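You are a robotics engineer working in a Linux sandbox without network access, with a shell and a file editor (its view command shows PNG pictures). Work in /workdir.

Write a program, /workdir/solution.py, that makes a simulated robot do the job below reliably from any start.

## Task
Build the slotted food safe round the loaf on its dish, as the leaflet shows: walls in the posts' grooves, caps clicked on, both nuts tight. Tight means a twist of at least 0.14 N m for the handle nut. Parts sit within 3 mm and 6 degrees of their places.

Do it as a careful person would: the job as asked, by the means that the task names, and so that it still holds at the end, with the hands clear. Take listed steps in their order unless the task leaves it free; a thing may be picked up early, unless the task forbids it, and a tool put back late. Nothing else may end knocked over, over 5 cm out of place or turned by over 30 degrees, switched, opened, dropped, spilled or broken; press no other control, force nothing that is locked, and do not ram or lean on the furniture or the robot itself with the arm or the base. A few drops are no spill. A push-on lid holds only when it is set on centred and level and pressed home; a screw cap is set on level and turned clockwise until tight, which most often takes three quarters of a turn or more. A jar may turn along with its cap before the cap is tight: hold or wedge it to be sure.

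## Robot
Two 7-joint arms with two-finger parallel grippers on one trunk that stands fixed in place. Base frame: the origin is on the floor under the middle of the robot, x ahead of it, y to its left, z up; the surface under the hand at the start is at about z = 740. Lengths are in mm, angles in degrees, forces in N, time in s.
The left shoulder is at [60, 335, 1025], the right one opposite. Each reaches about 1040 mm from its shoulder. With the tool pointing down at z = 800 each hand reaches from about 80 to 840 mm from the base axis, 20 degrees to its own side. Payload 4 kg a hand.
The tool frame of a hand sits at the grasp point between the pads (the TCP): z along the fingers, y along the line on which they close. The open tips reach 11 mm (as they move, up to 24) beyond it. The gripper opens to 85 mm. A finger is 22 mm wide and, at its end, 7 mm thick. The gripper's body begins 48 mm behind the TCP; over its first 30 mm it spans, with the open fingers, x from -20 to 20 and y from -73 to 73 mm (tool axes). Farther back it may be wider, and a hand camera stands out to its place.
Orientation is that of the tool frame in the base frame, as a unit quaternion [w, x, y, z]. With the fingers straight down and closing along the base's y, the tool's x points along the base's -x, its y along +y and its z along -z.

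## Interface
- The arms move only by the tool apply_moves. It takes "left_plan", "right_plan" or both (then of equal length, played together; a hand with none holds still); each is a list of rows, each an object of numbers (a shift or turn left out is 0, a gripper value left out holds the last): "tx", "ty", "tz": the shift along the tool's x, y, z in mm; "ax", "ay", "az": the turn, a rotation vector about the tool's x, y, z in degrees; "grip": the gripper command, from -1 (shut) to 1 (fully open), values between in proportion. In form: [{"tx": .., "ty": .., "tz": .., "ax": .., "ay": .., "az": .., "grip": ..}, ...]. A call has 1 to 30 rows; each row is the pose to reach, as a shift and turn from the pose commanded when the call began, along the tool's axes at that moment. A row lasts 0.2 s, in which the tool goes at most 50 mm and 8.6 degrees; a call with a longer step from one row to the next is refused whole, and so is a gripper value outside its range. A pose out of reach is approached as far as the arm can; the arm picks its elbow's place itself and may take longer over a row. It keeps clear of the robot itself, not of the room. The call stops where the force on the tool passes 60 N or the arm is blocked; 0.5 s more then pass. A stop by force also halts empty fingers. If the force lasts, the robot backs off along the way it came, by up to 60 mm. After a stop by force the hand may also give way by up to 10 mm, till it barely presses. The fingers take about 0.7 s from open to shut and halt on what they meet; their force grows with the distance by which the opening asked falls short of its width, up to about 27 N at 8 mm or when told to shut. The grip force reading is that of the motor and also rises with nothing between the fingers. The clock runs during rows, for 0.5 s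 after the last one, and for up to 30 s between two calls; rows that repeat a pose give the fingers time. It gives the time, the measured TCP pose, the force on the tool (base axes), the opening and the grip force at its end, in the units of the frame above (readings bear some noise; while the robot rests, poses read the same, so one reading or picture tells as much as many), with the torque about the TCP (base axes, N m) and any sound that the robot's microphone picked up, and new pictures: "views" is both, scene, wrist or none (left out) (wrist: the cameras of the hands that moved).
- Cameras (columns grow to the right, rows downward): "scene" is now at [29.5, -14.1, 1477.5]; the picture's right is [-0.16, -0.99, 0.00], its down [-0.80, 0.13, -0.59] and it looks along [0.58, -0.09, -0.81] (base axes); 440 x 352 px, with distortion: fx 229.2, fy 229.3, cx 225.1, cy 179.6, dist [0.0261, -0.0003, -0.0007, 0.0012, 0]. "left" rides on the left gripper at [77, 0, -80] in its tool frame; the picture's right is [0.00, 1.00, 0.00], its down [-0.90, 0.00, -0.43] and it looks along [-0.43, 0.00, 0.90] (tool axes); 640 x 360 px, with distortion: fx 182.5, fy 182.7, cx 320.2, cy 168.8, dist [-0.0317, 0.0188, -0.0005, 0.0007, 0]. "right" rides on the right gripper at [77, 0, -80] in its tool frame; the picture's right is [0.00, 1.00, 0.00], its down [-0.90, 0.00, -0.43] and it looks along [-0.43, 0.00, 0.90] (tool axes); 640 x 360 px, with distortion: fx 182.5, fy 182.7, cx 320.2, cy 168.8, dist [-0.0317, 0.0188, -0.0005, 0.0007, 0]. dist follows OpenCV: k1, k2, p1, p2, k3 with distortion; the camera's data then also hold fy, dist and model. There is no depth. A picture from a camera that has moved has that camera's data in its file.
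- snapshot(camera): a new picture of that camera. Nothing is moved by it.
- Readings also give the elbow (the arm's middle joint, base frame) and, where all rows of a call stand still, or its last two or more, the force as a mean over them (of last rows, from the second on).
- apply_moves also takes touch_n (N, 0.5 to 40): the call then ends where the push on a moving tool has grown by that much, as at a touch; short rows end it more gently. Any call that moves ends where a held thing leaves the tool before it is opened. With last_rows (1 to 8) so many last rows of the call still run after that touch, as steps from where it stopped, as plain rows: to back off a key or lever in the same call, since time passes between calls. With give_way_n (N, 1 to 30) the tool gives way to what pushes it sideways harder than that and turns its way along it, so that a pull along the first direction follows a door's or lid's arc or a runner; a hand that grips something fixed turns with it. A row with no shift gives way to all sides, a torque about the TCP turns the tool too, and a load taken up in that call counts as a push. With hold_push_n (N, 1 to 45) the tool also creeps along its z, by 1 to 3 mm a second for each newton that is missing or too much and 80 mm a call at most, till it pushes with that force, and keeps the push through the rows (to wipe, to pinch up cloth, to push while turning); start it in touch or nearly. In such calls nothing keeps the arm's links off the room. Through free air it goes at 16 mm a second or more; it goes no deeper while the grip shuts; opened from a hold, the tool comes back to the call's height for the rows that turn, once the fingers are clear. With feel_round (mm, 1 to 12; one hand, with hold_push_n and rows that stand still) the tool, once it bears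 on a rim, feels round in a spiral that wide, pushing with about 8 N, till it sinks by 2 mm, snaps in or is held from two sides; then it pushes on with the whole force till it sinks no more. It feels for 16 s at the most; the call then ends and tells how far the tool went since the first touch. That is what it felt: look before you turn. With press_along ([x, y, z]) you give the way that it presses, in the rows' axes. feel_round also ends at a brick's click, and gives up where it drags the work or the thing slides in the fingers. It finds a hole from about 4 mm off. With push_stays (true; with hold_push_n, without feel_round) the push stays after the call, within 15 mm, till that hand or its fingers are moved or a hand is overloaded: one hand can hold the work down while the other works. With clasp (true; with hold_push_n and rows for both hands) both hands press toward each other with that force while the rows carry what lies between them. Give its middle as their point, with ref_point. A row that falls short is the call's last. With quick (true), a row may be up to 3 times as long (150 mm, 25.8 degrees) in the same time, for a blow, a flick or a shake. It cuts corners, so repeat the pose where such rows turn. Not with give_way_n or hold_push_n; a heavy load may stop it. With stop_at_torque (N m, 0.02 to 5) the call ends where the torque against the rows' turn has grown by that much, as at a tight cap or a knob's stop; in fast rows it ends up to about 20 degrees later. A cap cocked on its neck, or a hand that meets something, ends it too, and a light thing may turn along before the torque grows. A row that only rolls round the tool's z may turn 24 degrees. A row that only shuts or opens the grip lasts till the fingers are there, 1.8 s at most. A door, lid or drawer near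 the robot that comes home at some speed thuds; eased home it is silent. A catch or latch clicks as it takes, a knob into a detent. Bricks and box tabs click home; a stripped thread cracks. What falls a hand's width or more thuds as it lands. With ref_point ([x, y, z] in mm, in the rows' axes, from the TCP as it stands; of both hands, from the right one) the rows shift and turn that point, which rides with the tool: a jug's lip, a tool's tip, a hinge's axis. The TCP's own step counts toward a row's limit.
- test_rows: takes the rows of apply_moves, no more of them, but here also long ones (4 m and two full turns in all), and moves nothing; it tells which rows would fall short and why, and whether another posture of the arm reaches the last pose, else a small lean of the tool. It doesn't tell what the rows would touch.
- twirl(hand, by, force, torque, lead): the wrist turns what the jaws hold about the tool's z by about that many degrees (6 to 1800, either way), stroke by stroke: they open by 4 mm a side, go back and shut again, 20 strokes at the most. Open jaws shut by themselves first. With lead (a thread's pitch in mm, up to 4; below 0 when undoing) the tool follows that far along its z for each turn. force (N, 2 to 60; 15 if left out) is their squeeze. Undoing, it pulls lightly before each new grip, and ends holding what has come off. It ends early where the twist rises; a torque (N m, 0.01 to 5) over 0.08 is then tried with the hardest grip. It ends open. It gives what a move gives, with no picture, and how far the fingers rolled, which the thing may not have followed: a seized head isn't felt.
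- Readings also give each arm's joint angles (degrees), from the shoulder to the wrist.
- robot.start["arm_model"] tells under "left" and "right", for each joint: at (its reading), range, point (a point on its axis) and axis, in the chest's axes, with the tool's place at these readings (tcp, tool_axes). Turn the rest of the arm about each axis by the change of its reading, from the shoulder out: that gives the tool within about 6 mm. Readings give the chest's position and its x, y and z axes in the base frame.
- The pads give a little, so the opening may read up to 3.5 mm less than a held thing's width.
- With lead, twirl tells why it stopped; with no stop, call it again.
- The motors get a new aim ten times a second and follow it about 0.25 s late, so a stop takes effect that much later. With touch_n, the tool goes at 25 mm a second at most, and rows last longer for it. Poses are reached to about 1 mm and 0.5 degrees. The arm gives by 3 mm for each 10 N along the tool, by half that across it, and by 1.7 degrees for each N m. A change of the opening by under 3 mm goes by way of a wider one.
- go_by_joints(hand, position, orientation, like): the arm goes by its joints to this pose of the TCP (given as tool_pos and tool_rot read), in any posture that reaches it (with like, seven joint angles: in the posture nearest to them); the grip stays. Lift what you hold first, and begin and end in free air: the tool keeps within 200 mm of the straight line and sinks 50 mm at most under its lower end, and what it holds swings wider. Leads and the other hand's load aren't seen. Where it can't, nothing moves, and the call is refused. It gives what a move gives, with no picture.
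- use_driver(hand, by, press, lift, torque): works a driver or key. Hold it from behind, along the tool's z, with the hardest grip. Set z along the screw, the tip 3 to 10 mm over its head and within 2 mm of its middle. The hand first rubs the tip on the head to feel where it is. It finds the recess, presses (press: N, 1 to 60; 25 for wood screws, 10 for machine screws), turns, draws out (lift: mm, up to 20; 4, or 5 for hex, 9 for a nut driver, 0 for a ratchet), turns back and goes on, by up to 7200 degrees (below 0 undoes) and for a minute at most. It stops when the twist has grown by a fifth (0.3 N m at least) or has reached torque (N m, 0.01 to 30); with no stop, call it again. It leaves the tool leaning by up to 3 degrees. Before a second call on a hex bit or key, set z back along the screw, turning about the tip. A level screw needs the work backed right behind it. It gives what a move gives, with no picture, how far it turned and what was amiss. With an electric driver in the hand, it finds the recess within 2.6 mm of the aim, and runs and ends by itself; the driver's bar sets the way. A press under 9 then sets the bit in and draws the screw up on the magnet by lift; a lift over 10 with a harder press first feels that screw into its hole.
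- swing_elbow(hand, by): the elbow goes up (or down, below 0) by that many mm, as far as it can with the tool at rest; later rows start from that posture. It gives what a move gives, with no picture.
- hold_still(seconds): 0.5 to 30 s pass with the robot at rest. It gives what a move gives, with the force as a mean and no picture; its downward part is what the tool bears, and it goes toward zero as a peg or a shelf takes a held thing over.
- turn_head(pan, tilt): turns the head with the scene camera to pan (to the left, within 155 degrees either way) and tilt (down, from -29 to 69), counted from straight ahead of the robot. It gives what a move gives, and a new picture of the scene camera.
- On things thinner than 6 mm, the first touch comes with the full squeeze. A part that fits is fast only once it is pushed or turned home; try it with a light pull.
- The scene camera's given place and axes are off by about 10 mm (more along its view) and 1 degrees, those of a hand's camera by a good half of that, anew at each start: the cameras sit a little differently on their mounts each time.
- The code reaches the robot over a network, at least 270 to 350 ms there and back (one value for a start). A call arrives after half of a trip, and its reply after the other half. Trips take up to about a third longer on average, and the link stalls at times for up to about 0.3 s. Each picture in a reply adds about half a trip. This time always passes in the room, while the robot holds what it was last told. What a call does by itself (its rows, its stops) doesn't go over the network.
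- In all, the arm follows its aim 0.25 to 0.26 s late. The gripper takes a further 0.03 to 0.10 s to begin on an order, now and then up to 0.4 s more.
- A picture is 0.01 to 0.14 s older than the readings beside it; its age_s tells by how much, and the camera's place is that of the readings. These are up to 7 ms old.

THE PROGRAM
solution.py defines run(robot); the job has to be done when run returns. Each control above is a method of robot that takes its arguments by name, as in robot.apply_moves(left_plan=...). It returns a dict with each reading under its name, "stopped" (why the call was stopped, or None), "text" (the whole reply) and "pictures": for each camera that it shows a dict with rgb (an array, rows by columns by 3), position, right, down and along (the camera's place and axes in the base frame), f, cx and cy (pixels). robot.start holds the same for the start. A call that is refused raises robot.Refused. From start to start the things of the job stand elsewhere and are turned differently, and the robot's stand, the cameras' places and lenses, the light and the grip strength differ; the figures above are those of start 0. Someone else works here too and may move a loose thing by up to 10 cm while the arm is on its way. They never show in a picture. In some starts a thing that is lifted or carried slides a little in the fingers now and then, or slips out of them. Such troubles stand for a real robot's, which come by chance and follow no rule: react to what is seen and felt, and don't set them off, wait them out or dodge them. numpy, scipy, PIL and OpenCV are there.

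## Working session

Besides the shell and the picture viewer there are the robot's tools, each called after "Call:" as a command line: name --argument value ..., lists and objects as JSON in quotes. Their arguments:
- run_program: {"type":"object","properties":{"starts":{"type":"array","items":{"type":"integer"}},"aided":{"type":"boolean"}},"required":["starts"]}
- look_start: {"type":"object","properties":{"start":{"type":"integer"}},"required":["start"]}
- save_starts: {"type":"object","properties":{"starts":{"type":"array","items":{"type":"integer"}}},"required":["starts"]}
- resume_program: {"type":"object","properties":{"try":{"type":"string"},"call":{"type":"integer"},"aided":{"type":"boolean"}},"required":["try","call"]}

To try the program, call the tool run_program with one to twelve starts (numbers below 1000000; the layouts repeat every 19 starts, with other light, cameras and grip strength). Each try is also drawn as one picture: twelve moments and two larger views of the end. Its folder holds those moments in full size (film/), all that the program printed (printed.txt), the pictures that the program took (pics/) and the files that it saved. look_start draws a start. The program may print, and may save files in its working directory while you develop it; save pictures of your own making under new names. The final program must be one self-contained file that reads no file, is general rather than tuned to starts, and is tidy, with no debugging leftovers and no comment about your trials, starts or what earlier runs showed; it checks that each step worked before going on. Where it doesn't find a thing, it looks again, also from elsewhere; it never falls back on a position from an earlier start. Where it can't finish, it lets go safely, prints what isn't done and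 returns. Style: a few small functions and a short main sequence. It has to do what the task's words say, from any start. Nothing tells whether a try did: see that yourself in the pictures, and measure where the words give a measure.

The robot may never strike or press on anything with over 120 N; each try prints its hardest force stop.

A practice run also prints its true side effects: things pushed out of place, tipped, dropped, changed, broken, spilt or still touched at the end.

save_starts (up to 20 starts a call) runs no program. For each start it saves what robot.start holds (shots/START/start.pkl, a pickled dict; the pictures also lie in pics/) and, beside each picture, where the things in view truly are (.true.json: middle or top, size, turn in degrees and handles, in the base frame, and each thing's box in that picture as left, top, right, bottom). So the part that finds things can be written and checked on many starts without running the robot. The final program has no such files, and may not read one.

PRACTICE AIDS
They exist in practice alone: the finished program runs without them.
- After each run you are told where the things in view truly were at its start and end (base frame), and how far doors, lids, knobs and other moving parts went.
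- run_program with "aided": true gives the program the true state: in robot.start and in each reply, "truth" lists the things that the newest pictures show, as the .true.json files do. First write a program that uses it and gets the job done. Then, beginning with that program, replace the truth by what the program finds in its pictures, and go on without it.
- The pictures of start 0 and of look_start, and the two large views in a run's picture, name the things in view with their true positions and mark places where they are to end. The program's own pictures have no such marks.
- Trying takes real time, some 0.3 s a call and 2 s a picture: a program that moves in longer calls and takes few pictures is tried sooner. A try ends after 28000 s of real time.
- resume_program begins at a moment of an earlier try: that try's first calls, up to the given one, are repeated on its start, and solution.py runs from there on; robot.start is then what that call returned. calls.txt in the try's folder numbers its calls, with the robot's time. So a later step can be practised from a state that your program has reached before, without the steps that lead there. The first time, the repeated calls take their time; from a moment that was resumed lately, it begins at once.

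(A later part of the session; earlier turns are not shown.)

Call:
run_program --starts '[152,153,154,156,159,160,161,143,144,147,148,169]' --aided true

```text
start 152: the program ran to its end; ended at 1106 s after 476 calls; force stops 0; side effects: none; picture: runs/043_start152/film.png
truly, at the start (base frame, mm): cake dish middle [427.0, -325.0, 758.0], turned 8.0 degrees; carrot cake loaf middle [422.0, -490.0, 770.0], turned -82.0 degrees; corner post middle [437.0, -70.0, 792.0], turned -90.0 degrees; corner post middle [437.0, -128.0, 792.0], turned -180.0 degrees; corner post middle [437.0, -186.0, 792.0], turned 90.0 degrees; corner post middle [437.0, -244.0, 792.0], turned 0.0 degrees; slotted wall middle [419.0, 170.0, 792.0], turned -90.0 degrees; slotted wall middle [464.0, 170.0, 792.0], turned -90.0 degrees; slotted wall middle [509.0, 170.0, 792.0], turned -90.0 degrees; slotted wall middle [554.0, 170.0, 792.0], turned -90.0 degrees; slotted roof middle [637.0, -405.0, 761.0], turned -87.0 degrees; bow handle middle [626.0, 277.0, 773.0], turned 49.0 degrees; rod cap middle [596.0, -39.0, 758.0], turned 55.0 degrees; rod cap middle [482.0, 57.0, 758.0], turned 16.0 degrees; rod cap middle [591.0, 174.0, 758.0], turned 60.0 degrees; rod cap middle [710.0, -36.0, 758.0], turned 142.0 degrees
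truly, at the end (base frame, mm): cake dish middle [621.0, -169.0, 770.0], turned 90.0 degrees; carrot cake loaf middle [621.0, -169.0, 786.0], turned -90.0 degrees; corner post middle [547.0, -245.0, 804.0], turned 0.0 degrees; corner post middle [697.0, -244.0, 804.0], turned 90.0 degrees; corner post middle [546.0, -95.0, 804.0], turned -90.0 degrees; corner post middle [587.0, -340.0, 764.0], turned 104.0 degrees; slotted wall middle [419.0, 170.0, 792.0], turned -90.0 degrees; slotted wall middle [464.0, 170.0, 792.0], turned -90.0 degrees; slotted wall middle [509.0, 170.0, 792.0], turned -90.0 degrees; slotted wall middle [554.0, 170.0, 792.0], turned -90.0 degrees; slotted roof middle [637.0, -405.0, 761.0], turned -87.0 degrees; bow handle middle [626.0, 277.0, 773.0], turned 49.0 degrees; rod cap middle [596.0, -39.0, 758.0], turned 55.0 degrees; rod cap middle [482.0, 57.0, 758.0], turned 16.0 degrees; rod cap middle [591.0, 174.0, 758.0], turned 60.0 degrees; rod cap middle [710.0, -36.0, 758.0], turned 142.0 degrees
Trouble: no hand gets at the dish
Trouble: the post slipped out of the fingers
Trouble: the post is not where it was seen
Trouble: a post is nowhere to be seen
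Trouble: a post is nowhere to be seen
Trouble: a post is nowhere to be seen
Trouble: no hand gets at the post
Trouble: no hand gets at the post
Trouble: no hand gets at the post
Trouble: no hand gets at the post
FAILED post Trouble('no hand gets at the post')

start 153: the program ran to its end; ended at 548 s after 243 calls; force stops 0; side effects: none; picture: runs/043_start153/film.png
truly, at the start (base frame, mm): cake dish middle [337.0, -253.0, 758.0], turned 154.0 degrees; carrot cake loaf middle [283.0, -446.0, 770.0], turned -83.0 degrees; corner post middle [337.0, 30.0, 792.0], turned -90.0 degrees; corner post middle [337.0, -28.0, 792.0], turned -180.0 degrees; corner post middle [337.0, -86.0, 792.0], turned 90.0 degrees; corner post middle [337.0, -144.0, 792.0], turned 0.0 degrees; slotted wall middle [319.0, 270.0, 792.0], turned -90.0 degrees; slotted wall middle [364.0, 270.0, 792.0], turned -90.0 degrees; slotted wall middle [409.0, 270.0, 792.0], turned -90.0 degrees; slotted wall middle [454.0, 270.0, 792.0], turned -90.0 degrees; slotted roof middle [537.0, -305.0, 761.0], turned -87.0 degrees; bow handle middle [633.0, 372.0, 773.0], turned -178.0 degrees; rod cap middle [488.0, 144.0, 758.0], turned 169.0 degrees; rod cap middle [617.0, 53.0, 758.0], turned 158.0 degrees; rod cap middle [692.0, 319.0, 748.0], turned 68.0 degrees; rod cap middle [421.0, 387.0, 748.0], turned 170.0 degrees
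truly, at the end (base frame, mm): cake dish middle [521.0, -68.0, 770.0], turned 90.0 degrees; carrot cake loaf middle [521.0, -68.0, 786.0], turned 90.0 degrees; corner post middle [447.0, 6.0, 804.0], turned -90.0 degrees; corner post middle [459.0, -120.0, 772.0], turned 37.0 degrees; corner post middle [446.0, -144.0, 804.0], turned -1.0 degrees; corner post middle [596.0, -145.0, 804.0], turned 90.0 degrees; slotted wall middle [319.0, 270.0, 792.0], turned -90.0 degrees; slotted wall middle [364.0, 270.0, 792.0], turned -90.0 degrees; slotted wall middle [409.0, 270.0, 792.0], turned -90.0 degrees; slotted wall middle [454.0, 270.0, 792.0], turned -90.0 degrees; slotted roof middle [537.0, -305.0, 761.0], turned -87.0 degrees; bow handle middle [633.0, 372.0, 773.0], turned -178.0 degrees; rod cap middle [488.0, 144.0, 758.0], turned 169.0 degrees; rod cap middle [617.0, 53.0, 758.0], turned 158.0 degrees; rod cap middle [692.0, 319.0, 748.0], turned 68.0 degrees; rod cap middle [421.0, 387.0, 748.0], turned 170.0 degrees
Trouble: no hand gets at the post
Trouble: no hand gets at the post
Trouble: no hand gets at the post
Trouble: no hand gets at the post
FAILED post Trouble('no hand gets at the post')

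start 154: the program ran to its end; ended at 1636 s after 665 calls; force stops 0; side effects: none; picture: runs/043_start154/film.png
truly, at the start (base frame, mm): cake dish middle [407.0, -234.0, 758.0], turned -105.0 degrees; carrot cake loaf middle [374.0, -435.0, 770.0], turned -122.0 degrees; corner post middle [387.0, 30.0, 792.0], turned -90.0 degrees; corner post middle [387.0, -28.0, 792.0], turned -180.0 degrees; corner post middle [387.0, -86.0, 792.0], turned 90.0 degrees; corner post middle [387.0, -144.0, 792.0], turned 0.0 degrees; slotted wall middle [369.0, 270.0, 792.0], turned -90.0 degrees; slotted wall middle [414.0, 270.0, 792.0], turned -90.0 degrees; slotted wall middle [459.0, 270.0, 792.0], turned -90.0 degrees; slotted wall middle [504.0, 270.0, 792.0], turned -90.0 degrees; slotted roof middle [598.0, -415.0, 761.0], turned -161.0 degrees; bow handle middle [549.0, 166.0, 776.0], turned 174.0 degrees; rod cap middle [730.0, 280.0, 748.0], turned -87.0 degrees; rod cap middle [714.0, 355.0, 748.0], turned -95.0 degrees; rod cap middle [739.0, 199.0, 748.0], turned -65.0 degrees; rod cap middle [435.0, 27.0, 758.0], turned -179.0 degrees
truly, at the end (base frame, mm): cake dish middle [442.0, -90.0, 765.0], turned -108.0 degrees; carrot cake loaf middle [573.0, -70.0, 782.0], turned 90.0 degrees; corner post middle [498.0, 5.0, 804.0], turned -90.0 degrees; corner post middle [648.0, -147.0, 804.0], turned 90.0 degrees; corner post middle [497.0, -145.0, 804.0], turned -4.0 degrees; corner post middle [649.0, 3.0, 804.0], turned 180.0 degrees; slotted wall middle [430.0, 81.0, 761.0], turned -79.0 degrees; slotted wall middle [573.0, 4.0, 804.0], turned 179.0 degrees; slotted wall middle [455.0, 270.0, 792.0], turned -90.0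 degrees; slotted wall middle [501.0, 151.0, 776.0], turned -82.0 degrees; slotted roof middle [586.0, -235.0, 787.0], turned -123.0 degrees; bow handle middle [555.0, 172.0, 776.0], turned 170.0 degrees; rod cap middle [739.0, 199.0, 748.0], turned -65.0 degrees; rod cap middle [436.0, 26.0, 758.0], turned -177.0 degrees; handle nut middle [604.0, 282.0, 756.0], turned -43.0 degrees; handle nut middle [310.0, -156.0, 746.0], turned -120.0 degrees
Trouble: the fingers met something
Trouble: the fingers met something
Trouble: the fingers met something
Trouble: the fingers met something
FAILED dish Trouble('the fingers met something')
FAILED loaf ValueError('not enough values to unpack (expected 1, got 0)')
Trouble: the wall is not where it was seen
Trouble: the wall is not where it was seen
Trouble: the wall is not where it was seen
Trouble: no hand gets at the wall
Trouble: no hand gets at the wall
Trouble: the fingers missed the wall
Trouble: the fingers missed the wall
Trouble: the fingers missed the wall
Trouble: the fingers missed the wall
FAILED wall Trouble('the fingers missed the wall')
Trouble: the fingers met something
Trouble: the fingers met something
Trouble: the fingers met something
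Trouble: the fingers met something
FAILED roof Trouble('the fingers met something')

start 156: the program ran to its end; ended at 1846 s after 731 calls; force stops 0; side effects: none; picture: runs/043_start156/film.png
truly, at the start (base frame, mm): cake dish middle [288.0, -183.0, 758.0], turned -175.0 degrees; carrot cake loaf middle [266.0, -334.0, 770.0], turned -10.0 degrees; corner post middle [287.0, 80.0, 792.0], turned -90.0 degrees; corner post middle [287.0, 22.0, 792.0], turned -180.0 degrees; corner post middle [287.0, -36.0, 792.0], turned 90.0 degrees; corner post middle [287.0, -94.0, 792.0], turned 0.0 degrees; slotted wall middle [269.0, 320.0, 792.0], turned -90.0 degrees; slotted wall middle [314.0, 320.0, 792.0], turned -90.0 degrees; slotted wall middle [359.0, 320.0, 792.0], turned -90.0 degrees; slotted wall middle [404.0, 320.0, 792.0], turned -90.0 degrees; slotted roof middle [487.0, -255.0, 761.0], turned -87.0 degrees; bow handle middle [596.0, 452.0, 772.0], turned 28.0 degrees; rod cap middle [486.0, 162.0, 758.0], turned 115.0 degrees; rod cap middle [440.0, 304.0, 758.0], turned -49.0 degrees; rod cap middle [442.0, 151.0, 758.0], turned 20.0 degrees; rod cap middle [345.0, 13.0, 758.0], turned -127.0 degrees
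truly, at the end (base frame, mm): cake dish middle [477.0, -19.0, 770.0], turned -92.0 degrees; carrot cake loaf middle [478.0, -20.0, 786.0], turned 88.0 degrees; corner post middle [405.0, 58.0, 804.0], turned -94.0 degrees; corner post middle [550.0, -98.0, 804.0], turned 91.0 degrees; corner post middle [555.0, 52.0, 804.0], turned 176.0 degrees; corner post middle [400.0, -92.0, 804.0], turned -9.0 degrees; slotted wall middle [552.0, -22.0, 804.0], turned -92.0 degrees; slotted wall middle [421.0, -200.0, 751.0], turned 81.0 degrees; slotted wall middle [480.0, 55.0, 804.0], turned 178.0 degrees; slotted wall middle [403.0, -18.0, 804.0], turned -92.0 degrees; slotted roof middle [477.0, -20.0, 858.0], turned -92.0 degrees; bow handle middle [596.0, 452.0, 772.0], turned 28.0 degrees; rod cap middle [486.0, 162.0, 758.0], turned 115.0 degrees; rod cap middle [440.0, 304.0, 758.0], turned -49.0 degrees; rod cap middle [464.0, 183.0, 758.0], turned 55.0 degrees; rod cap middle [345.0, 13.0, 758.0], turned -127.0 degrees
Trouble: the wall does not go in
Trouble: the wall is not where it was seen
Trouble: the fingers missed the wall
Trouble: the wall is not where it was seen
Trouble: the fingers missed the wall
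Trouble: the wall is not where it was seen
Trouble: no hand gets at the wall
Trouble: no hand gets at the wall
Trouble: no hand gets at the wall
Trouble: no hand gets at the wall
FAILED wall Trouble('no hand gets at the wall')
time is up at handle

start 159: the program ran to its end; ended at 1744 s after 652 calls; force stops 0; side effects: none; picture: runs/043_start159/film.png
truly, at the start (base frame, mm): cake dish middle [271.0, -331.0, 758.0], turned 47.0 degrees; carrot cake loaf middle [305.0, -475.0, 770.0], turned 36.0 degrees; corner post middle [287.0, 30.0, 792.0], turned -90.0 degrees; corner post middle [287.0, -28.0, 792.0], turned 180.0 degrees; corner post middle [287.0, -86.0, 792.0], turned 90.0 degrees; corner post middle [287.0, -144.0, 792.0], turned 0.0 degrees; slotted wall middle [269.0, 270.0, 792.0], turned -90.0 degrees; slotted wall middle [314.0, 270.0, 792.0], turned -90.0 degrees; slotted wall middle [359.0, 270.0, 792.0], turned -90.0 degrees; slotted wall middle [404.0, 270.0, 792.0], turned -90.0 degrees; slotted roof middle [487.0, -305.0, 761.0], turned -87.0 degrees; bow handle middle [564.0, 348.0, 776.0], turned -53.0 degrees; rod cap middle [468.0, 261.0, 758.0], turned 179.0 degrees; rod cap middle [426.0, 354.0, 758.0], turned 13.0 degrees; rod cap middle [397.0, 177.0, 758.0], turned 81.0 degrees; rod cap middle [435.0, 226.0, 758.0], turned -174.0 degrees
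truly, at the end (base frame, mm): cake dish middle [475.0, -71.0, 770.0], turned 90.0 degrees; corner post middle [399.0, 3.0, 804.0], turned -91.0 degrees; corner post middle [399.0, -147.0, 804.0], turned 1.0 degrees; slotted wall middle [456.0, -62.0, 807.0], turned -179.0 degrees; slotted wall middle [380.0, 175.0, 764.0], turned -40.0 degrees; slotted wall middle [550.0, -72.0, 804.0], turned -90.0 degrees; slotted roof middle [475.0, -72.0, 858.0], turned -90.0 degrees; bow handle middle [476.0, -72.0, 877.0], turned -90.0 degrees; rod cap middle [468.0, 261.0, 758.0], turned 179.0 degrees; rod cap middle [426.0, 354.0, 758.0], turned 13.0 degrees; rod cap middle [435.0, 226.0, 758.0], turned -174.0 degrees; handle nut middle [305.0, 135.0, 756.0], turned -75.0 degrees; food safe base middle [474.0, -72.0, 805.0], turned -90.0 degrees; food safe board middle [412.0, -70.0, 760.0], turned -90.0 degrees; leaflet middle [745.0, -84.0, 873.0], turned -98.0 degrees
Trouble: the fingers met something
Trouble: the fingers missed the wall
Trouble: the fingers met something
Trouble: the fingers met something
Trouble: the fingers missed the wall
Trouble: the wall is not where it was seen
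Trouble: the fingers missed the wall
Trouble: the wall is not where it was seen
Trouble: the wall is not where it was seen
Trouble: the wall is not where it was seen
FAILED wall Trouble('the wall is not where it was seen')

start 160: the program ran to its end; ended at 677 s after 276 calls; force stops 0; side effects: none; picture: runs/043_start160/film.png
truly, at the start (base frame, mm): cake dish middle [397.0, -250.0, 758.0], turned -11.0 degrees; carrot cake loaf middle [409.0, -454.0, 770.0], turned -154.0 degrees; corner post middle [387.0, 80.0, 792.0], turned -90.0 degrees; corner post middle [387.0, 22.0, 792.0], turned 180.0 degrees; corner post middle [387.0, -36.0, 792.0], turned 90.0 degrees; corner post middle [387.0, -94.0, 792.0], turned 0.0 degrees; slotted wall middle [369.0, 320.0, 792.0], turned -90.0 degrees; slotted wall middle [414.0, 320.0, 792.0], turned -90.0 degrees; slotted wall middle [459.0, 320.0, 792.0], turned -90.0 degrees; slotted wall middle [504.0, 320.0, 792.0], turned -90.0 degrees; slotted roof middle [587.0, -255.0, 761.0], turned -87.0 degrees; bow handle middle [588.0, 307.0, 776.0], turned 71.0 degrees; rod cap middle [566.0, 201.0, 758.0], turned -40.0 degrees; rod cap middle [719.0, 394.0, 748.0], turned -146.0 degrees; rod cap middle [650.0, 97.0, 758.0], turned 34.0 degrees; rod cap middle [764.0, 222.0, 748.0], turned -62.0 degrees
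truly, at the end (base frame, mm): cake dish middle [572.0, -19.0, 770.0], turned -90.0 degrees; carrot cake loaf middle [572.0, -18.0, 786.0], turned -90.0 degrees; corner post middle [496.0, 56.0, 804.0], turned -90.0 degrees; corner post middle [495.0, -28.0, 804.0], turned 134.0 degrees; corner post middle [646.0, -94.0, 804.0], turned 90.0 degrees; corner post middle [496.0, -93.0, 804.0], turned 0.0 degrees; slotted wall middle [369.0, 320.0, 792.0], turned -90.0 degrees; slotted wall middle [414.0, 320.0, 792.0], turned -90.0 degrees; slotted wall middle [459.0, 320.0, 792.0], turned -90.0 degrees; slotted wall middle [504.0, 320.0, 792.0], turned -90.0 degrees; slotted roof middle [587.0, -255.0, 761.0], turned -87.0 degrees; bow handle middle [588.0, 307.0, 776.0], turned 71.0 degrees; rod cap middle [566.0, 201.0, 758.0], turned -40.0 degrees; rod cap middle [719.0, 394.0, 748.0], turned -146.0 degrees; rod cap middle [650.0, 97.0, 758.0], turned 34.0 degrees; rod cap middle [764.0, 222.0, 748.0], turned -62.0 degrees
Trouble: the fingers missed the dish
Trouble: the dish is not where it was seen
Trouble: no hand gets at the post
Trouble: no hand gets at the post
Trouble: no hand gets at the post
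Trouble: no hand gets at the post
FAILED post Trouble('no hand gets at the post')

start 161: the program ran to its end; ended at 1529 s after 642 calls; force stops 0; side effects: none; picture: runs/043_start161/film.png
truly, at the start (base frame, mm): cake dish middle [295.0, -225.0, 758.0], turned -163.0 degrees; carrot cake loaf middle [305.0, -486.0, 770.0], turned 168.0 degrees; corner post middle [287.0, 30.0, 792.0], turned -90.0 degrees; corner post middle [287.0, -28.0, 792.0], turned -180.0 degrees; corner post middle [287.0, -86.0, 792.0], turned 90.0 degrees; corner post middle [287.0, -144.0, 792.0], turned 0.0 degrees; slotted wall middle [269.0, 270.0, 792.0], turned -90.0 degrees; slotted wall middle [314.0, 270.0, 792.0], turned -90.0 degrees; slotted wall middle [359.0, 270.0, 792.0], turned -90.0 degrees; slotted wall middle [404.0, 270.0, 792.0], turned -90.0 degrees; slotted roof middle [490.0, -354.0, 761.0], turned 108.0 degrees; bow handle middle [484.0, 52.0, 776.0], turned 176.0 degrees; rod cap middle [521.0, 341.0, 758.0], turned 71.0 degrees; rod cap middle [442.0, 267.0, 758.0], turned -153.0 degrees; rod cap middle [304.0, 79.0, 758.0], turned 45.0 degrees; rod cap middle [649.0, 276.0, 748.0], turned 106.0 degrees
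truly, at the end (base frame, mm): cake dish middle [476.0, -58.0, 770.0], turned -85.0 degrees; carrot cake loaf middle [477.0, -58.0, 786.0], turned -85.0 degrees; corner post middle [395.0, 9.0, 804.0], turned -85.0 degrees; corner post middle [549.0, -7.0, 804.0], turned -180.0 degrees; corner post middle [559.0, -127.0, 804.0], turned 96.0 degrees; corner post middle [409.0, -141.0, 804.0], turned 5.0 degrees; slotted wall middle [402.0, -65.0, 804.0], turned -85.0 degrees; slotted wall middle [469.0, 18.0, 804.0], turned 7.0 degrees; slotted wall middle [494.0, -62.0, 807.0], turned -85.0 degrees; slotted wall middle [483.0, -135.0, 804.0], turned 5.0 degrees; slotted roof middle [482.0, -247.0, 761.0], turned 101.0 degrees; bow handle middle [486.0, 52.0, 776.0], turned 178.0 degrees; rod cap middle [521.0, 341.0, 758.0], turned 71.0 degrees; rod cap middle [442.0, 267.0, 758.0], turned -153.0 degrees; rod cap middle [304.0, 79.0, 758.0], turned 45.0 degrees; rod cap middle [649.0, 276.0, 748.0], turned 106.0 degrees
Trouble: the post is not where it was seen
Trouble: the post is not where it was seen
Trouble: no hand gets at the post
Trouble: the post is not where it was seen
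Trouble: the fingers met something
Trouble: the fingers met something
Trouble: the fingers met something
Trouble: the fingers met something
FAILED wall Trouble('the fingers met something')
Trouble: the fingers met something
Trouble: the fingers met something
Trouble: the fingers met something
Trouble: the fingers met something
FAILED roof Trouble('the fingers met something')

start 143: the program ran to its end; ended at 2007 s after 802 calls; force stops 0; side effects: none; picture: runs/043_start143/film.png
truly, at the start (base frame, mm): cake dish middle [317.0, -230.0, 758.0], turned -14.0 degrees; carrot cake loaf middle [349.0, -479.0, 770.0], turned -68.0 degrees; corner post middle [337.0, 30.0, 792.0], turned -90.0 degrees; corner post middle [337.0, -28.0, 792.0], turned -180.0 degrees; corner post middle [337.0, -86.0, 792.0], turned 90.0 degrees; corner post middle [337.0, -144.0, 792.0], turned 0.0 degrees; slotted wall middle [319.0, 270.0, 792.0], turned -90.0 degrees; slotted wall middle [364.0, 270.0, 792.0], turned -90.0 degrees; slotted wall middle [409.0, 270.0, 792.0], turned -90.0 degrees; slotted wall middle [454.0, 270.0, 792.0], turned -90.0 degrees; slotted roof middle [535.0, -314.0, 761.0], turned 23.0 degrees; bow handle middle [537.0, 348.0, 776.0], turned -56.0 degrees; rod cap middle [509.0, 238.0, 758.0], turned 6.0 degrees; rod cap middle [404.0, 382.0, 748.0], turned -136.0 degrees; rod cap middle [683.0, 192.0, 748.0], turned 96.0 degrees; rod cap middle [713.0, 296.0, 748.0], turned -26.0 degrees
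truly, at the end (base frame, mm): cake dish middle [388.0, -196.0, 758.0], turned -35.0 degrees; carrot cake loaf middle [506.0, -70.0, 782.0], turned 90.0 degrees; corner post middle [449.0, 5.0, 804.0], turned -88.0 degrees; corner post middle [599.0, -146.0, 804.0], turned 180.0 degrees; corner post middle [449.0, -146.0, 804.0], turned -2.0 degrees; corner post middle [599.0, 4.0, 804.0], turned 180.0 degrees; slotted wall middle [524.0, -145.0, 804.0], turned -180.0 degrees; slotted wall middle [525.0, 5.0, 804.0], turned 0.0 degrees; slotted wall middle [449.0, -70.0, 804.0], turned -90.0 degrees; slotted wall middle [581.0, -89.0, 781.0], turned 0.0 degrees; slotted roof middle [535.0, -314.0, 761.0], turned 23.0 degrees; bow handle middle [537.0, 348.0, 776.0], turned -56.0 degrees; rod cap middle [509.0, 238.0, 758.0], turned 6.0 degrees; rod cap middle [404.0, 382.0, 748.0], turned -136.0 degrees; rod cap middle [683.0, 192.0, 748.0], turned 96.0 degrees; rod cap middle [713.0, 296.0, 748.0], turned -26.0 degrees
Trouble: the dish is not where it was seen
Trouble: a dish is nowhere to be seen
Trouble: a dish is nowhere to be seen
Trouble: the dish is not where it was seen
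Trouble: the dish is not where it was seen
Trouble: the dish is not where it was seen
FAILED dish Trouble('the dish is not where it was seen')
FAILED loaf ValueError('not enough values to unpack (expected 1, got 0)')
Trouble: the post is not where it was seen
Trouble: the fingers met something
Trouble: no hand gets at the post
Trouble: the post is not where it was seen
Trouble: the wall does not go in
Trouble: the wall is not where it was seen
Trouble: the fingers met something
time is up at wall

start 144: the program ran to its end; ended at 853 s after 352 calls; force stops 0; side effects: none; picture: runs/043_start144/film.png
truly, at the start (base frame, mm): cake dish middle [306.0, -282.0, 758.0], turned -83.0 degrees; carrot cake loaf middle [314.0, -521.0, 768.0], turned 106.0 degrees; corner post middle [337.0, 30.0, 792.0], turned -90.0 degrees; corner post middle [337.0, -28.0, 792.0], turned -180.0 degrees; corner post middle [337.0, -86.0, 792.0], turned 90.0 degrees; corner post middle [337.0, -144.0, 792.0], turned 0.0 degrees; slotted wall middle [319.0, 270.0, 792.0], turned -90.0 degrees; slotted wall middle [364.0, 270.0, 792.0], turned -90.0 degrees; slotted wall middle [409.0, 270.0, 792.0], turned -90.0 degrees; slotted wall middle [454.0, 270.0, 792.0], turned -90.0 degrees; slotted roof middle [483.0, -418.0, 761.0], turned 107.0 degrees; bow handle middle [575.0, 205.0, 776.0], turned -85.0 degrees; rod cap middle [695.0, 266.0, 748.0], turned 102.0 degrees; rod cap middle [490.0, 150.0, 758.0], turned 101.0 degrees; rod cap middle [525.0, 168.0, 758.0], turned 11.0 degrees; rod cap middle [591.0, 308.0, 758.0], turned 134.0 degrees
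truly, at the end (base frame, mm): cake dish middle [442.0, -125.0, 758.0], turned -86.0 degrees; carrot cake loaf middle [571.0, -26.0, 782.0], turned -84.0 degrees; corner post middle [488.0, 41.0, 804.0], turned -84.0 degrees; corner post middle [641.0, 57.0, 889.0], turned -132.0 degrees; corner post middle [653.0, -93.0, 804.0], turned 96.0 degrees; corner post middle [624.0, 43.0, 804.0], turned -158.0 degrees; slotted wall middle [319.0, 270.0, 792.0], turned -90.0 degrees; slotted wall middle [364.0, 270.0, 792.0], turned -90.0 degrees; slotted wall middle [409.0, 270.0, 792.0], turned -90.0 degrees; slotted wall middle [454.0, 270.0, 792.0], turned -90.0 degrees; slotted roof middle [483.0, -418.0, 761.0], turned 107.0 degrees; bow handle middle [575.0, 205.0, 776.0], turned -85.0 degrees; rod cap middle [695.0, 266.0, 748.0], turned 102.0 degrees; rod cap middle [490.0, 150.0, 758.0], turned 101.0 degrees; rod cap middle [525.0, 168.0, 758.0], turned 11.0 degrees; rod cap middle [591.0, 308.0, 758.0], turned 134.0 degrees
Trouble: no hand gets at the dish
Trouble: no hand gets at the dish
Trouble: no hand gets at the dish
Trouble: no hand gets at the dish
FAILED dish Trouble('no hand gets at the dish')
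FAILED loaf ValueError('not enough values to unpack (expected 1, got 0)')
Trouble: the post is not in its place
Trouble: no hand gets at the post
Trouble: no hand gets at the post
Trouble: the post is not where it was seen
Trouble: the right hand did not get through: None
Trouble: the right hand did not get through: None
Trouble: the right hand did not get through: None
Trouble: the right hand did not get through: None
FAILED post Trouble('the right hand did not get through: None')

start 147: the program ran to its end; ended at 749 s after 320 calls; force stops 0; side effects: none; picture: runs/043_start147/film.png
truly, at the start (base frame, mm): cake dish middle [347.0, -270.0, 758.0], turned -86.0 degrees; carrot cake loaf middle [360.0, -487.0, 770.0], turned 83.0 degrees; corner post middle [337.0, 30.0, 792.0], turned -90.0 degrees; corner post middle [337.0, -28.0, 792.0], turned 180.0 degrees; corner post middle [337.0, -86.0, 792.0], turned 90.0 degrees; corner post middle [337.0, -144.0, 792.0], turned 0.0 degrees; slotted wall middle [319.0, 270.0, 792.0], turned -90.0 degrees; slotted wall middle [364.0, 270.0, 792.0], turned -90.0 degrees; slotted wall middle [409.0, 270.0, 792.0], turned -90.0 degrees; slotted wall middle [454.0, 270.0, 792.0], turned -90.0 degrees; slotted roof middle [537.0, -305.0, 761.0], turned -87.0 degrees; bow handle middle [531.0, 293.0, 776.0], turned 113.0 degrees; rod cap middle [705.0, 208.0, 748.0], turned -31.0 degrees; rod cap middle [617.0, 387.0, 748.0], turned 107.0 degrees; rod cap middle [341.0, 103.0, 758.0], turned -107.0 degrees; rod cap middle [378.0, 120.0, 758.0], turned -27.0 degrees
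truly, at the end (base frame, mm): cake dish middle [414.0, -129.0, 792.0], turned -68.0 degrees; carrot cake loaf middle [523.0, -68.0, 782.0], turned -90.0 degrees; corner post middle [447.0, 6.0, 804.0], turned -90.0 degrees; corner post middle [597.0, 6.0, 804.0], turned -180.0 degrees; corner post middle [598.0, -144.0, 804.0], turned 90.0 degrees; corner post middle [448.0, -94.0, 773.0], turned -101.0 degrees; slotted wall middle [319.0, 270.0, 792.0], turned -90.0 degrees; slotted wall middle [364.0, 270.0, 792.0], turned -90.0 degrees; slotted wall middle [409.0, 270.0, 792.0], turned -90.0 degrees; slotted wall middle [454.0, 270.0, 792.0], turned -90.0 degrees; slotted roof middle [537.0, -305.0, 761.0], turned -87.0 degrees; bow handle middle [531.0, 293.0, 776.0], turned 113.0 degrees; rod cap middle [705.0, 208.0, 748.0], turned -31.0 degrees; rod cap middle [617.0, 387.0, 748.0], turned 107.0 degrees; rod cap middle [341.0, 103.0, 758.0], turned -107.0 degrees; rod cap middle [378.0, 120.0, 758.0], turned -27.0 degrees
Trouble: the dish is not where it was seen
Trouble: no hand gets at the dish
Trouble: no hand gets at the dish
Trouble: no hand gets at the dish
Trouble: no hand gets at the dish
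FAILED dish Trouble('no hand gets at the dish')
FAILED loaf ValueError('not enough values to unpack (expected 1, got 0)')
Trouble: no hand gets at the post
Trouble: no hand gets at the post
Trouble: no hand gets at the post
Trouble: no hand gets at the post
FAILED post Trouble('no hand gets at the post')

start 148: the program ran to its end; ended at 886 s after 359 calls; force stops 0; side effects: none; picture: runs/043_start148/film.png
truly, at the start (base frame, mm): cake dish middle [321.0, -243.0, 758.0], turned -135.0 degrees; carrot cake loaf middle [356.0, -515.0, 769.0], turned 89.0 degrees; corner post middle [337.0, 30.0, 792.0], turned -90.0 degrees; corner post middle [337.0, -28.0, 792.0], turned 180.0 degrees; corner post middle [337.0, -86.0, 792.0], turned 90.0 degrees; corner post middle [337.0, -144.0, 792.0], turned 0.0 degrees; slotted wall middle [319.0, 270.0, 792.0], turned -90.0 degrees; slotted wall middle [364.0, 270.0, 792.0], turned -90.0 degrees; slotted wall middle [409.0, 270.0, 792.0], turned -90.0 degrees; slotted wall middle [454.0, 270.0, 792.0], turned -90.0 degrees; slotted roof middle [525.0, -404.0, 761.0], turned 4.0 degrees; bow handle middle [384.0, 3.0, 776.0], turned -82.0 degrees; rod cap middle [424.0, 139.0, 758.0], turned 123.0 degrees; rod cap middle [280.0, 200.0, 758.0], turned 109.0 degrees; rod cap middle [527.0, 170.0, 758.0], turned -158.0 degrees; rod cap middle [647.0, 354.0, 758.0], turned 178.0 degrees
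truly, at the end (base frame, mm): cake dish middle [353.0, -162.0, 796.0], turned -174.0 degrees; carrot cake loaf middle [523.0, -71.0, 782.0], turned 90.0 degrees; corner post middle [596.0, 4.0, 804.0], turned 180.0 degrees; corner post middle [446.0, 3.0, 804.0], turned -90.0 degrees; corner post middle [447.0, -147.0, 804.0], turned 0.0 degrees; corner post middle [337.0, -145.0, 793.0], turned -5.0 degrees; slotted wall middle [319.0, 270.0, 792.0], turned -90.0 degrees; slotted wall middle [364.0, 270.0, 792.0], turned -90.0 degrees; slotted wall middle [409.0, 270.0, 792.0], turned -90.0 degrees; slotted wall middle [454.0, 270.0, 792.0], turned -90.0 degrees; slotted roof middle [525.0, -404.0, 761.0], turned 4.0 degrees; bow handle middle [384.0, 3.0, 776.0], turned -82.0 degrees; rod cap middle [424.0, 139.0, 758.0], turned 123.0 degrees; rod cap middle [280.0, 200.0, 758.0], turned 109.0 degrees; handle nut middle [780.0, 283.0, 746.0], turned -40.0 degrees; handle nut middle [328.0, 154.0, 756.0], turned 167.0 degrees
Trouble: a dish is nowhere to be seen
Trouble: the fingers met something
Trouble: the dish is not where it was seen
Trouble: no hand gets at the dish
Trouble: no hand gets at the dish
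Trouble: no hand gets at the dish
Trouble: no hand gets at the dish
FAILED dish Trouble('no hand gets at the dish')
FAILED loaf ValueError('not enough values to unpack (expected 1, got 0)')
Trouble: no hand gets at the post
Trouble: no hand gets at the post
Trouble: no hand gets at the post
Trouble: no hand gets at the post
FAILED post Trouble('no hand gets at the post')

start 169: the program ran to its end; ended at 1371 s after 561 calls; force stops 0; side effects: none; picture: runs/043_start169/film.png
truly, at the start (base frame, mm): cake dish middle [329.0, -189.0, 758.0], turned -50.0 degrees; carrot cake loaf middle [371.0, -417.0, 770.0], turned 84.0 degrees; corner post middle [337.0, 80.0, 792.0], turned -90.0 degrees; corner post middle [337.0, 22.0, 792.0], turned -180.0 degrees; corner post middle [337.0, -36.0, 792.0], turned 90.0 degrees; corner post middle [337.0, -94.0, 792.0], turned 0.0 degrees; slotted wall middle [319.0, 320.0, 792.0], turned -90.0 degrees; slotted wall middle [364.0, 320.0, 792.0], turned -90.0 degrees; slotted wall middle [409.0, 320.0, 792.0], turned -90.0 degrees; slotted wall middle [454.0, 320.0, 792.0], turned -90.0 degrees; slotted roof middle [537.0, -255.0, 761.0], turned -87.0 degrees; bow handle middle [390.0, 57.0, 776.0], turned 90.0 degrees; rod cap middle [442.0, 223.0, 758.0], turned 16.0 degrees; rod cap middle [520.0, 104.0, 758.0], turned -49.0 degrees; rod cap middle [643.0, 442.0, 748.0], turned -82.0 degrees; rod cap middle [583.0, 333.0, 758.0], turned 176.0 degrees
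truly, at the end (base frame, mm): cake dish middle [522.0, -19.0, 770.0], turned -90.0 degrees; carrot cake loaf middle [522.0, -19.0, 786.0], turned -90.0 degrees; corner post middle [447.0, 56.0, 804.0], turned -90.0 degrees; corner post middle [596.0, -94.0, 804.0], turned 86.0 degrees; corner post middle [446.0, -94.0, 804.0], turned -2.0 degrees; corner post middle [596.0, 55.0, 804.0], turned -180.0 degrees; slotted wall middle [320.0, 320.0, 792.0], turned -90.0 degrees; slotted wall middle [365.0, 320.0, 792.0], turned -90.0 degrees; slotted wall middle [504.0, 100.0, 759.0], turned 165.0 degrees; slotted roof middle [543.0, -193.0, 767.0], turned -96.0 degrees; bow handle middle [390.0, 64.0, 776.0], turned 90.0 degrees; rod cap middle [533.0, 144.0, 758.0], turned -57.0 degrees; rod cap middle [643.0, 442.0, 748.0], turned -82.0 degrees; rod cap middle [583.0, 333.0, 758.0], turned 176.0 degrees; handle nut middle [636.0, -79.0, 756.0], turned -176.0 degrees; food safe base middle [521.0, -19.0, 805.0], turned -90.0 degrees
Trouble: the wall does not go in
Trouble: the wall does not go in
Trouble: the wall does not go in
Trouble: the wall does not go in
FAILED wall Trouble('the wall does not go in')
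Trouble: the fingers met something
Trouble: the fingers met something
Trouble: the fingers met something
Trouble: the fingers met something
FAILED roof Trouble('the fingers met something')
```

```bash
cd /workdir && python3 build.py final && wc -l solution.py && cat build.py && cat ev.sh && ls dev | head -100
```

```text
1643 solution.py
import sys,glob,pickle,base64
# build.py EXPERIMENT [RUN CALL]
src=''.join(open(f).read() for f in sorted(glob.glob('/workdir/dev/[a-h]_*.py')))
if sys.argv[1]!='final':
    ck=None
    if len(sys.argv)>2:
        tag,blob=pickle.load(open(f'/workdir/runs/{sys.argv[2]}/ck.pkl','rb'))[int(sys.argv[3])]; ck=base64.b64encode(blob).decode(); print('from',tag)
    src+=open('/workdir/dev/harness.py').read()+f'CK = {ck!r}\n'
    x=open(f'/workdir/dev/{sys.argv[1]}.py').read()
    src+=(open('/workdir/dev/known.txt').read() if 'skip_survey' in x else '')+x
compile(src,'s','exec'); open('/workdir/solution.py','w').write(src)
#!/bin/bash
r=${1:-$(ls /workdir/runs | tail -1)}; date; echo $r
grep -E '^(==|!!|HEIGHT|CLICK|TAKE|LET_GO|DISCOVER|CENTRE|SQUARE|TIGHTEN|Trace)' /workdir/runs/$r/log.txt | sed -e 's/  */ /g' -e 's/^TAKE \([a-z]*\) \(.\)[a-z]* \([0-9.]*\) .*tilt \([0-9]*\)[.0-9]* lean \([0-9]*\).*-> \([A-Z]*\).*lean \([0-9]*\).*/\1 \2 c\3 t\4 l\5>\7 \6/' -e 's/^HEIGHT \([-0-9.]*\).*/h\1/' -e 's/^== CK \([0-9]*\) [a-z]* wall \([0-9]*\).*/#\1 w\2|/' | tr '\n' ' ' | tr '|' '\n'
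a_geom.py
b_shapes.py
c_vision.py
cal0.py
col.py
e1.py
e2.py
e3.py
e_arm.py
f_cell.py
fake.py
fake16.py
g_plan.py
h_steps.py
harness.py
hist.py
known.txt
m1.py
mk3.py
shapefit.py
show.py
t1.py
t10.py
t11.py
t12.py
t13.py
t14.py
t15.py
t16.py
t17.py
t18.py
t19.py
t2.py
t20.py
t21.py
t22.py
t23.py
t24.py
t25.py
t26.py
t27.py
t28.py
t29.py
t3.py
t30.py
t31.py
t32.py
t33.py
t34.py
t35.py
t36.py
t37.py
t38.py
t39.py
t4.py
t40.py
t41.py
t42.py
t43.py
t44.py
t45.py
t46.py
t47.py
t48.py
t49.py
t5.py
t50.py
t51.py
t52.py
t53.py
t54.py
t55.py
t6.py
t7.py
t8.py
t9.py
x0.py
x1.py
x10.py
x11.py
x12.py
x13.py
x14.py
x15.py
x16.py
x2.py
x3.py
x4.py
x5.py
x6.py
x7.py
x8.py
x9.py
z_survey.py
```

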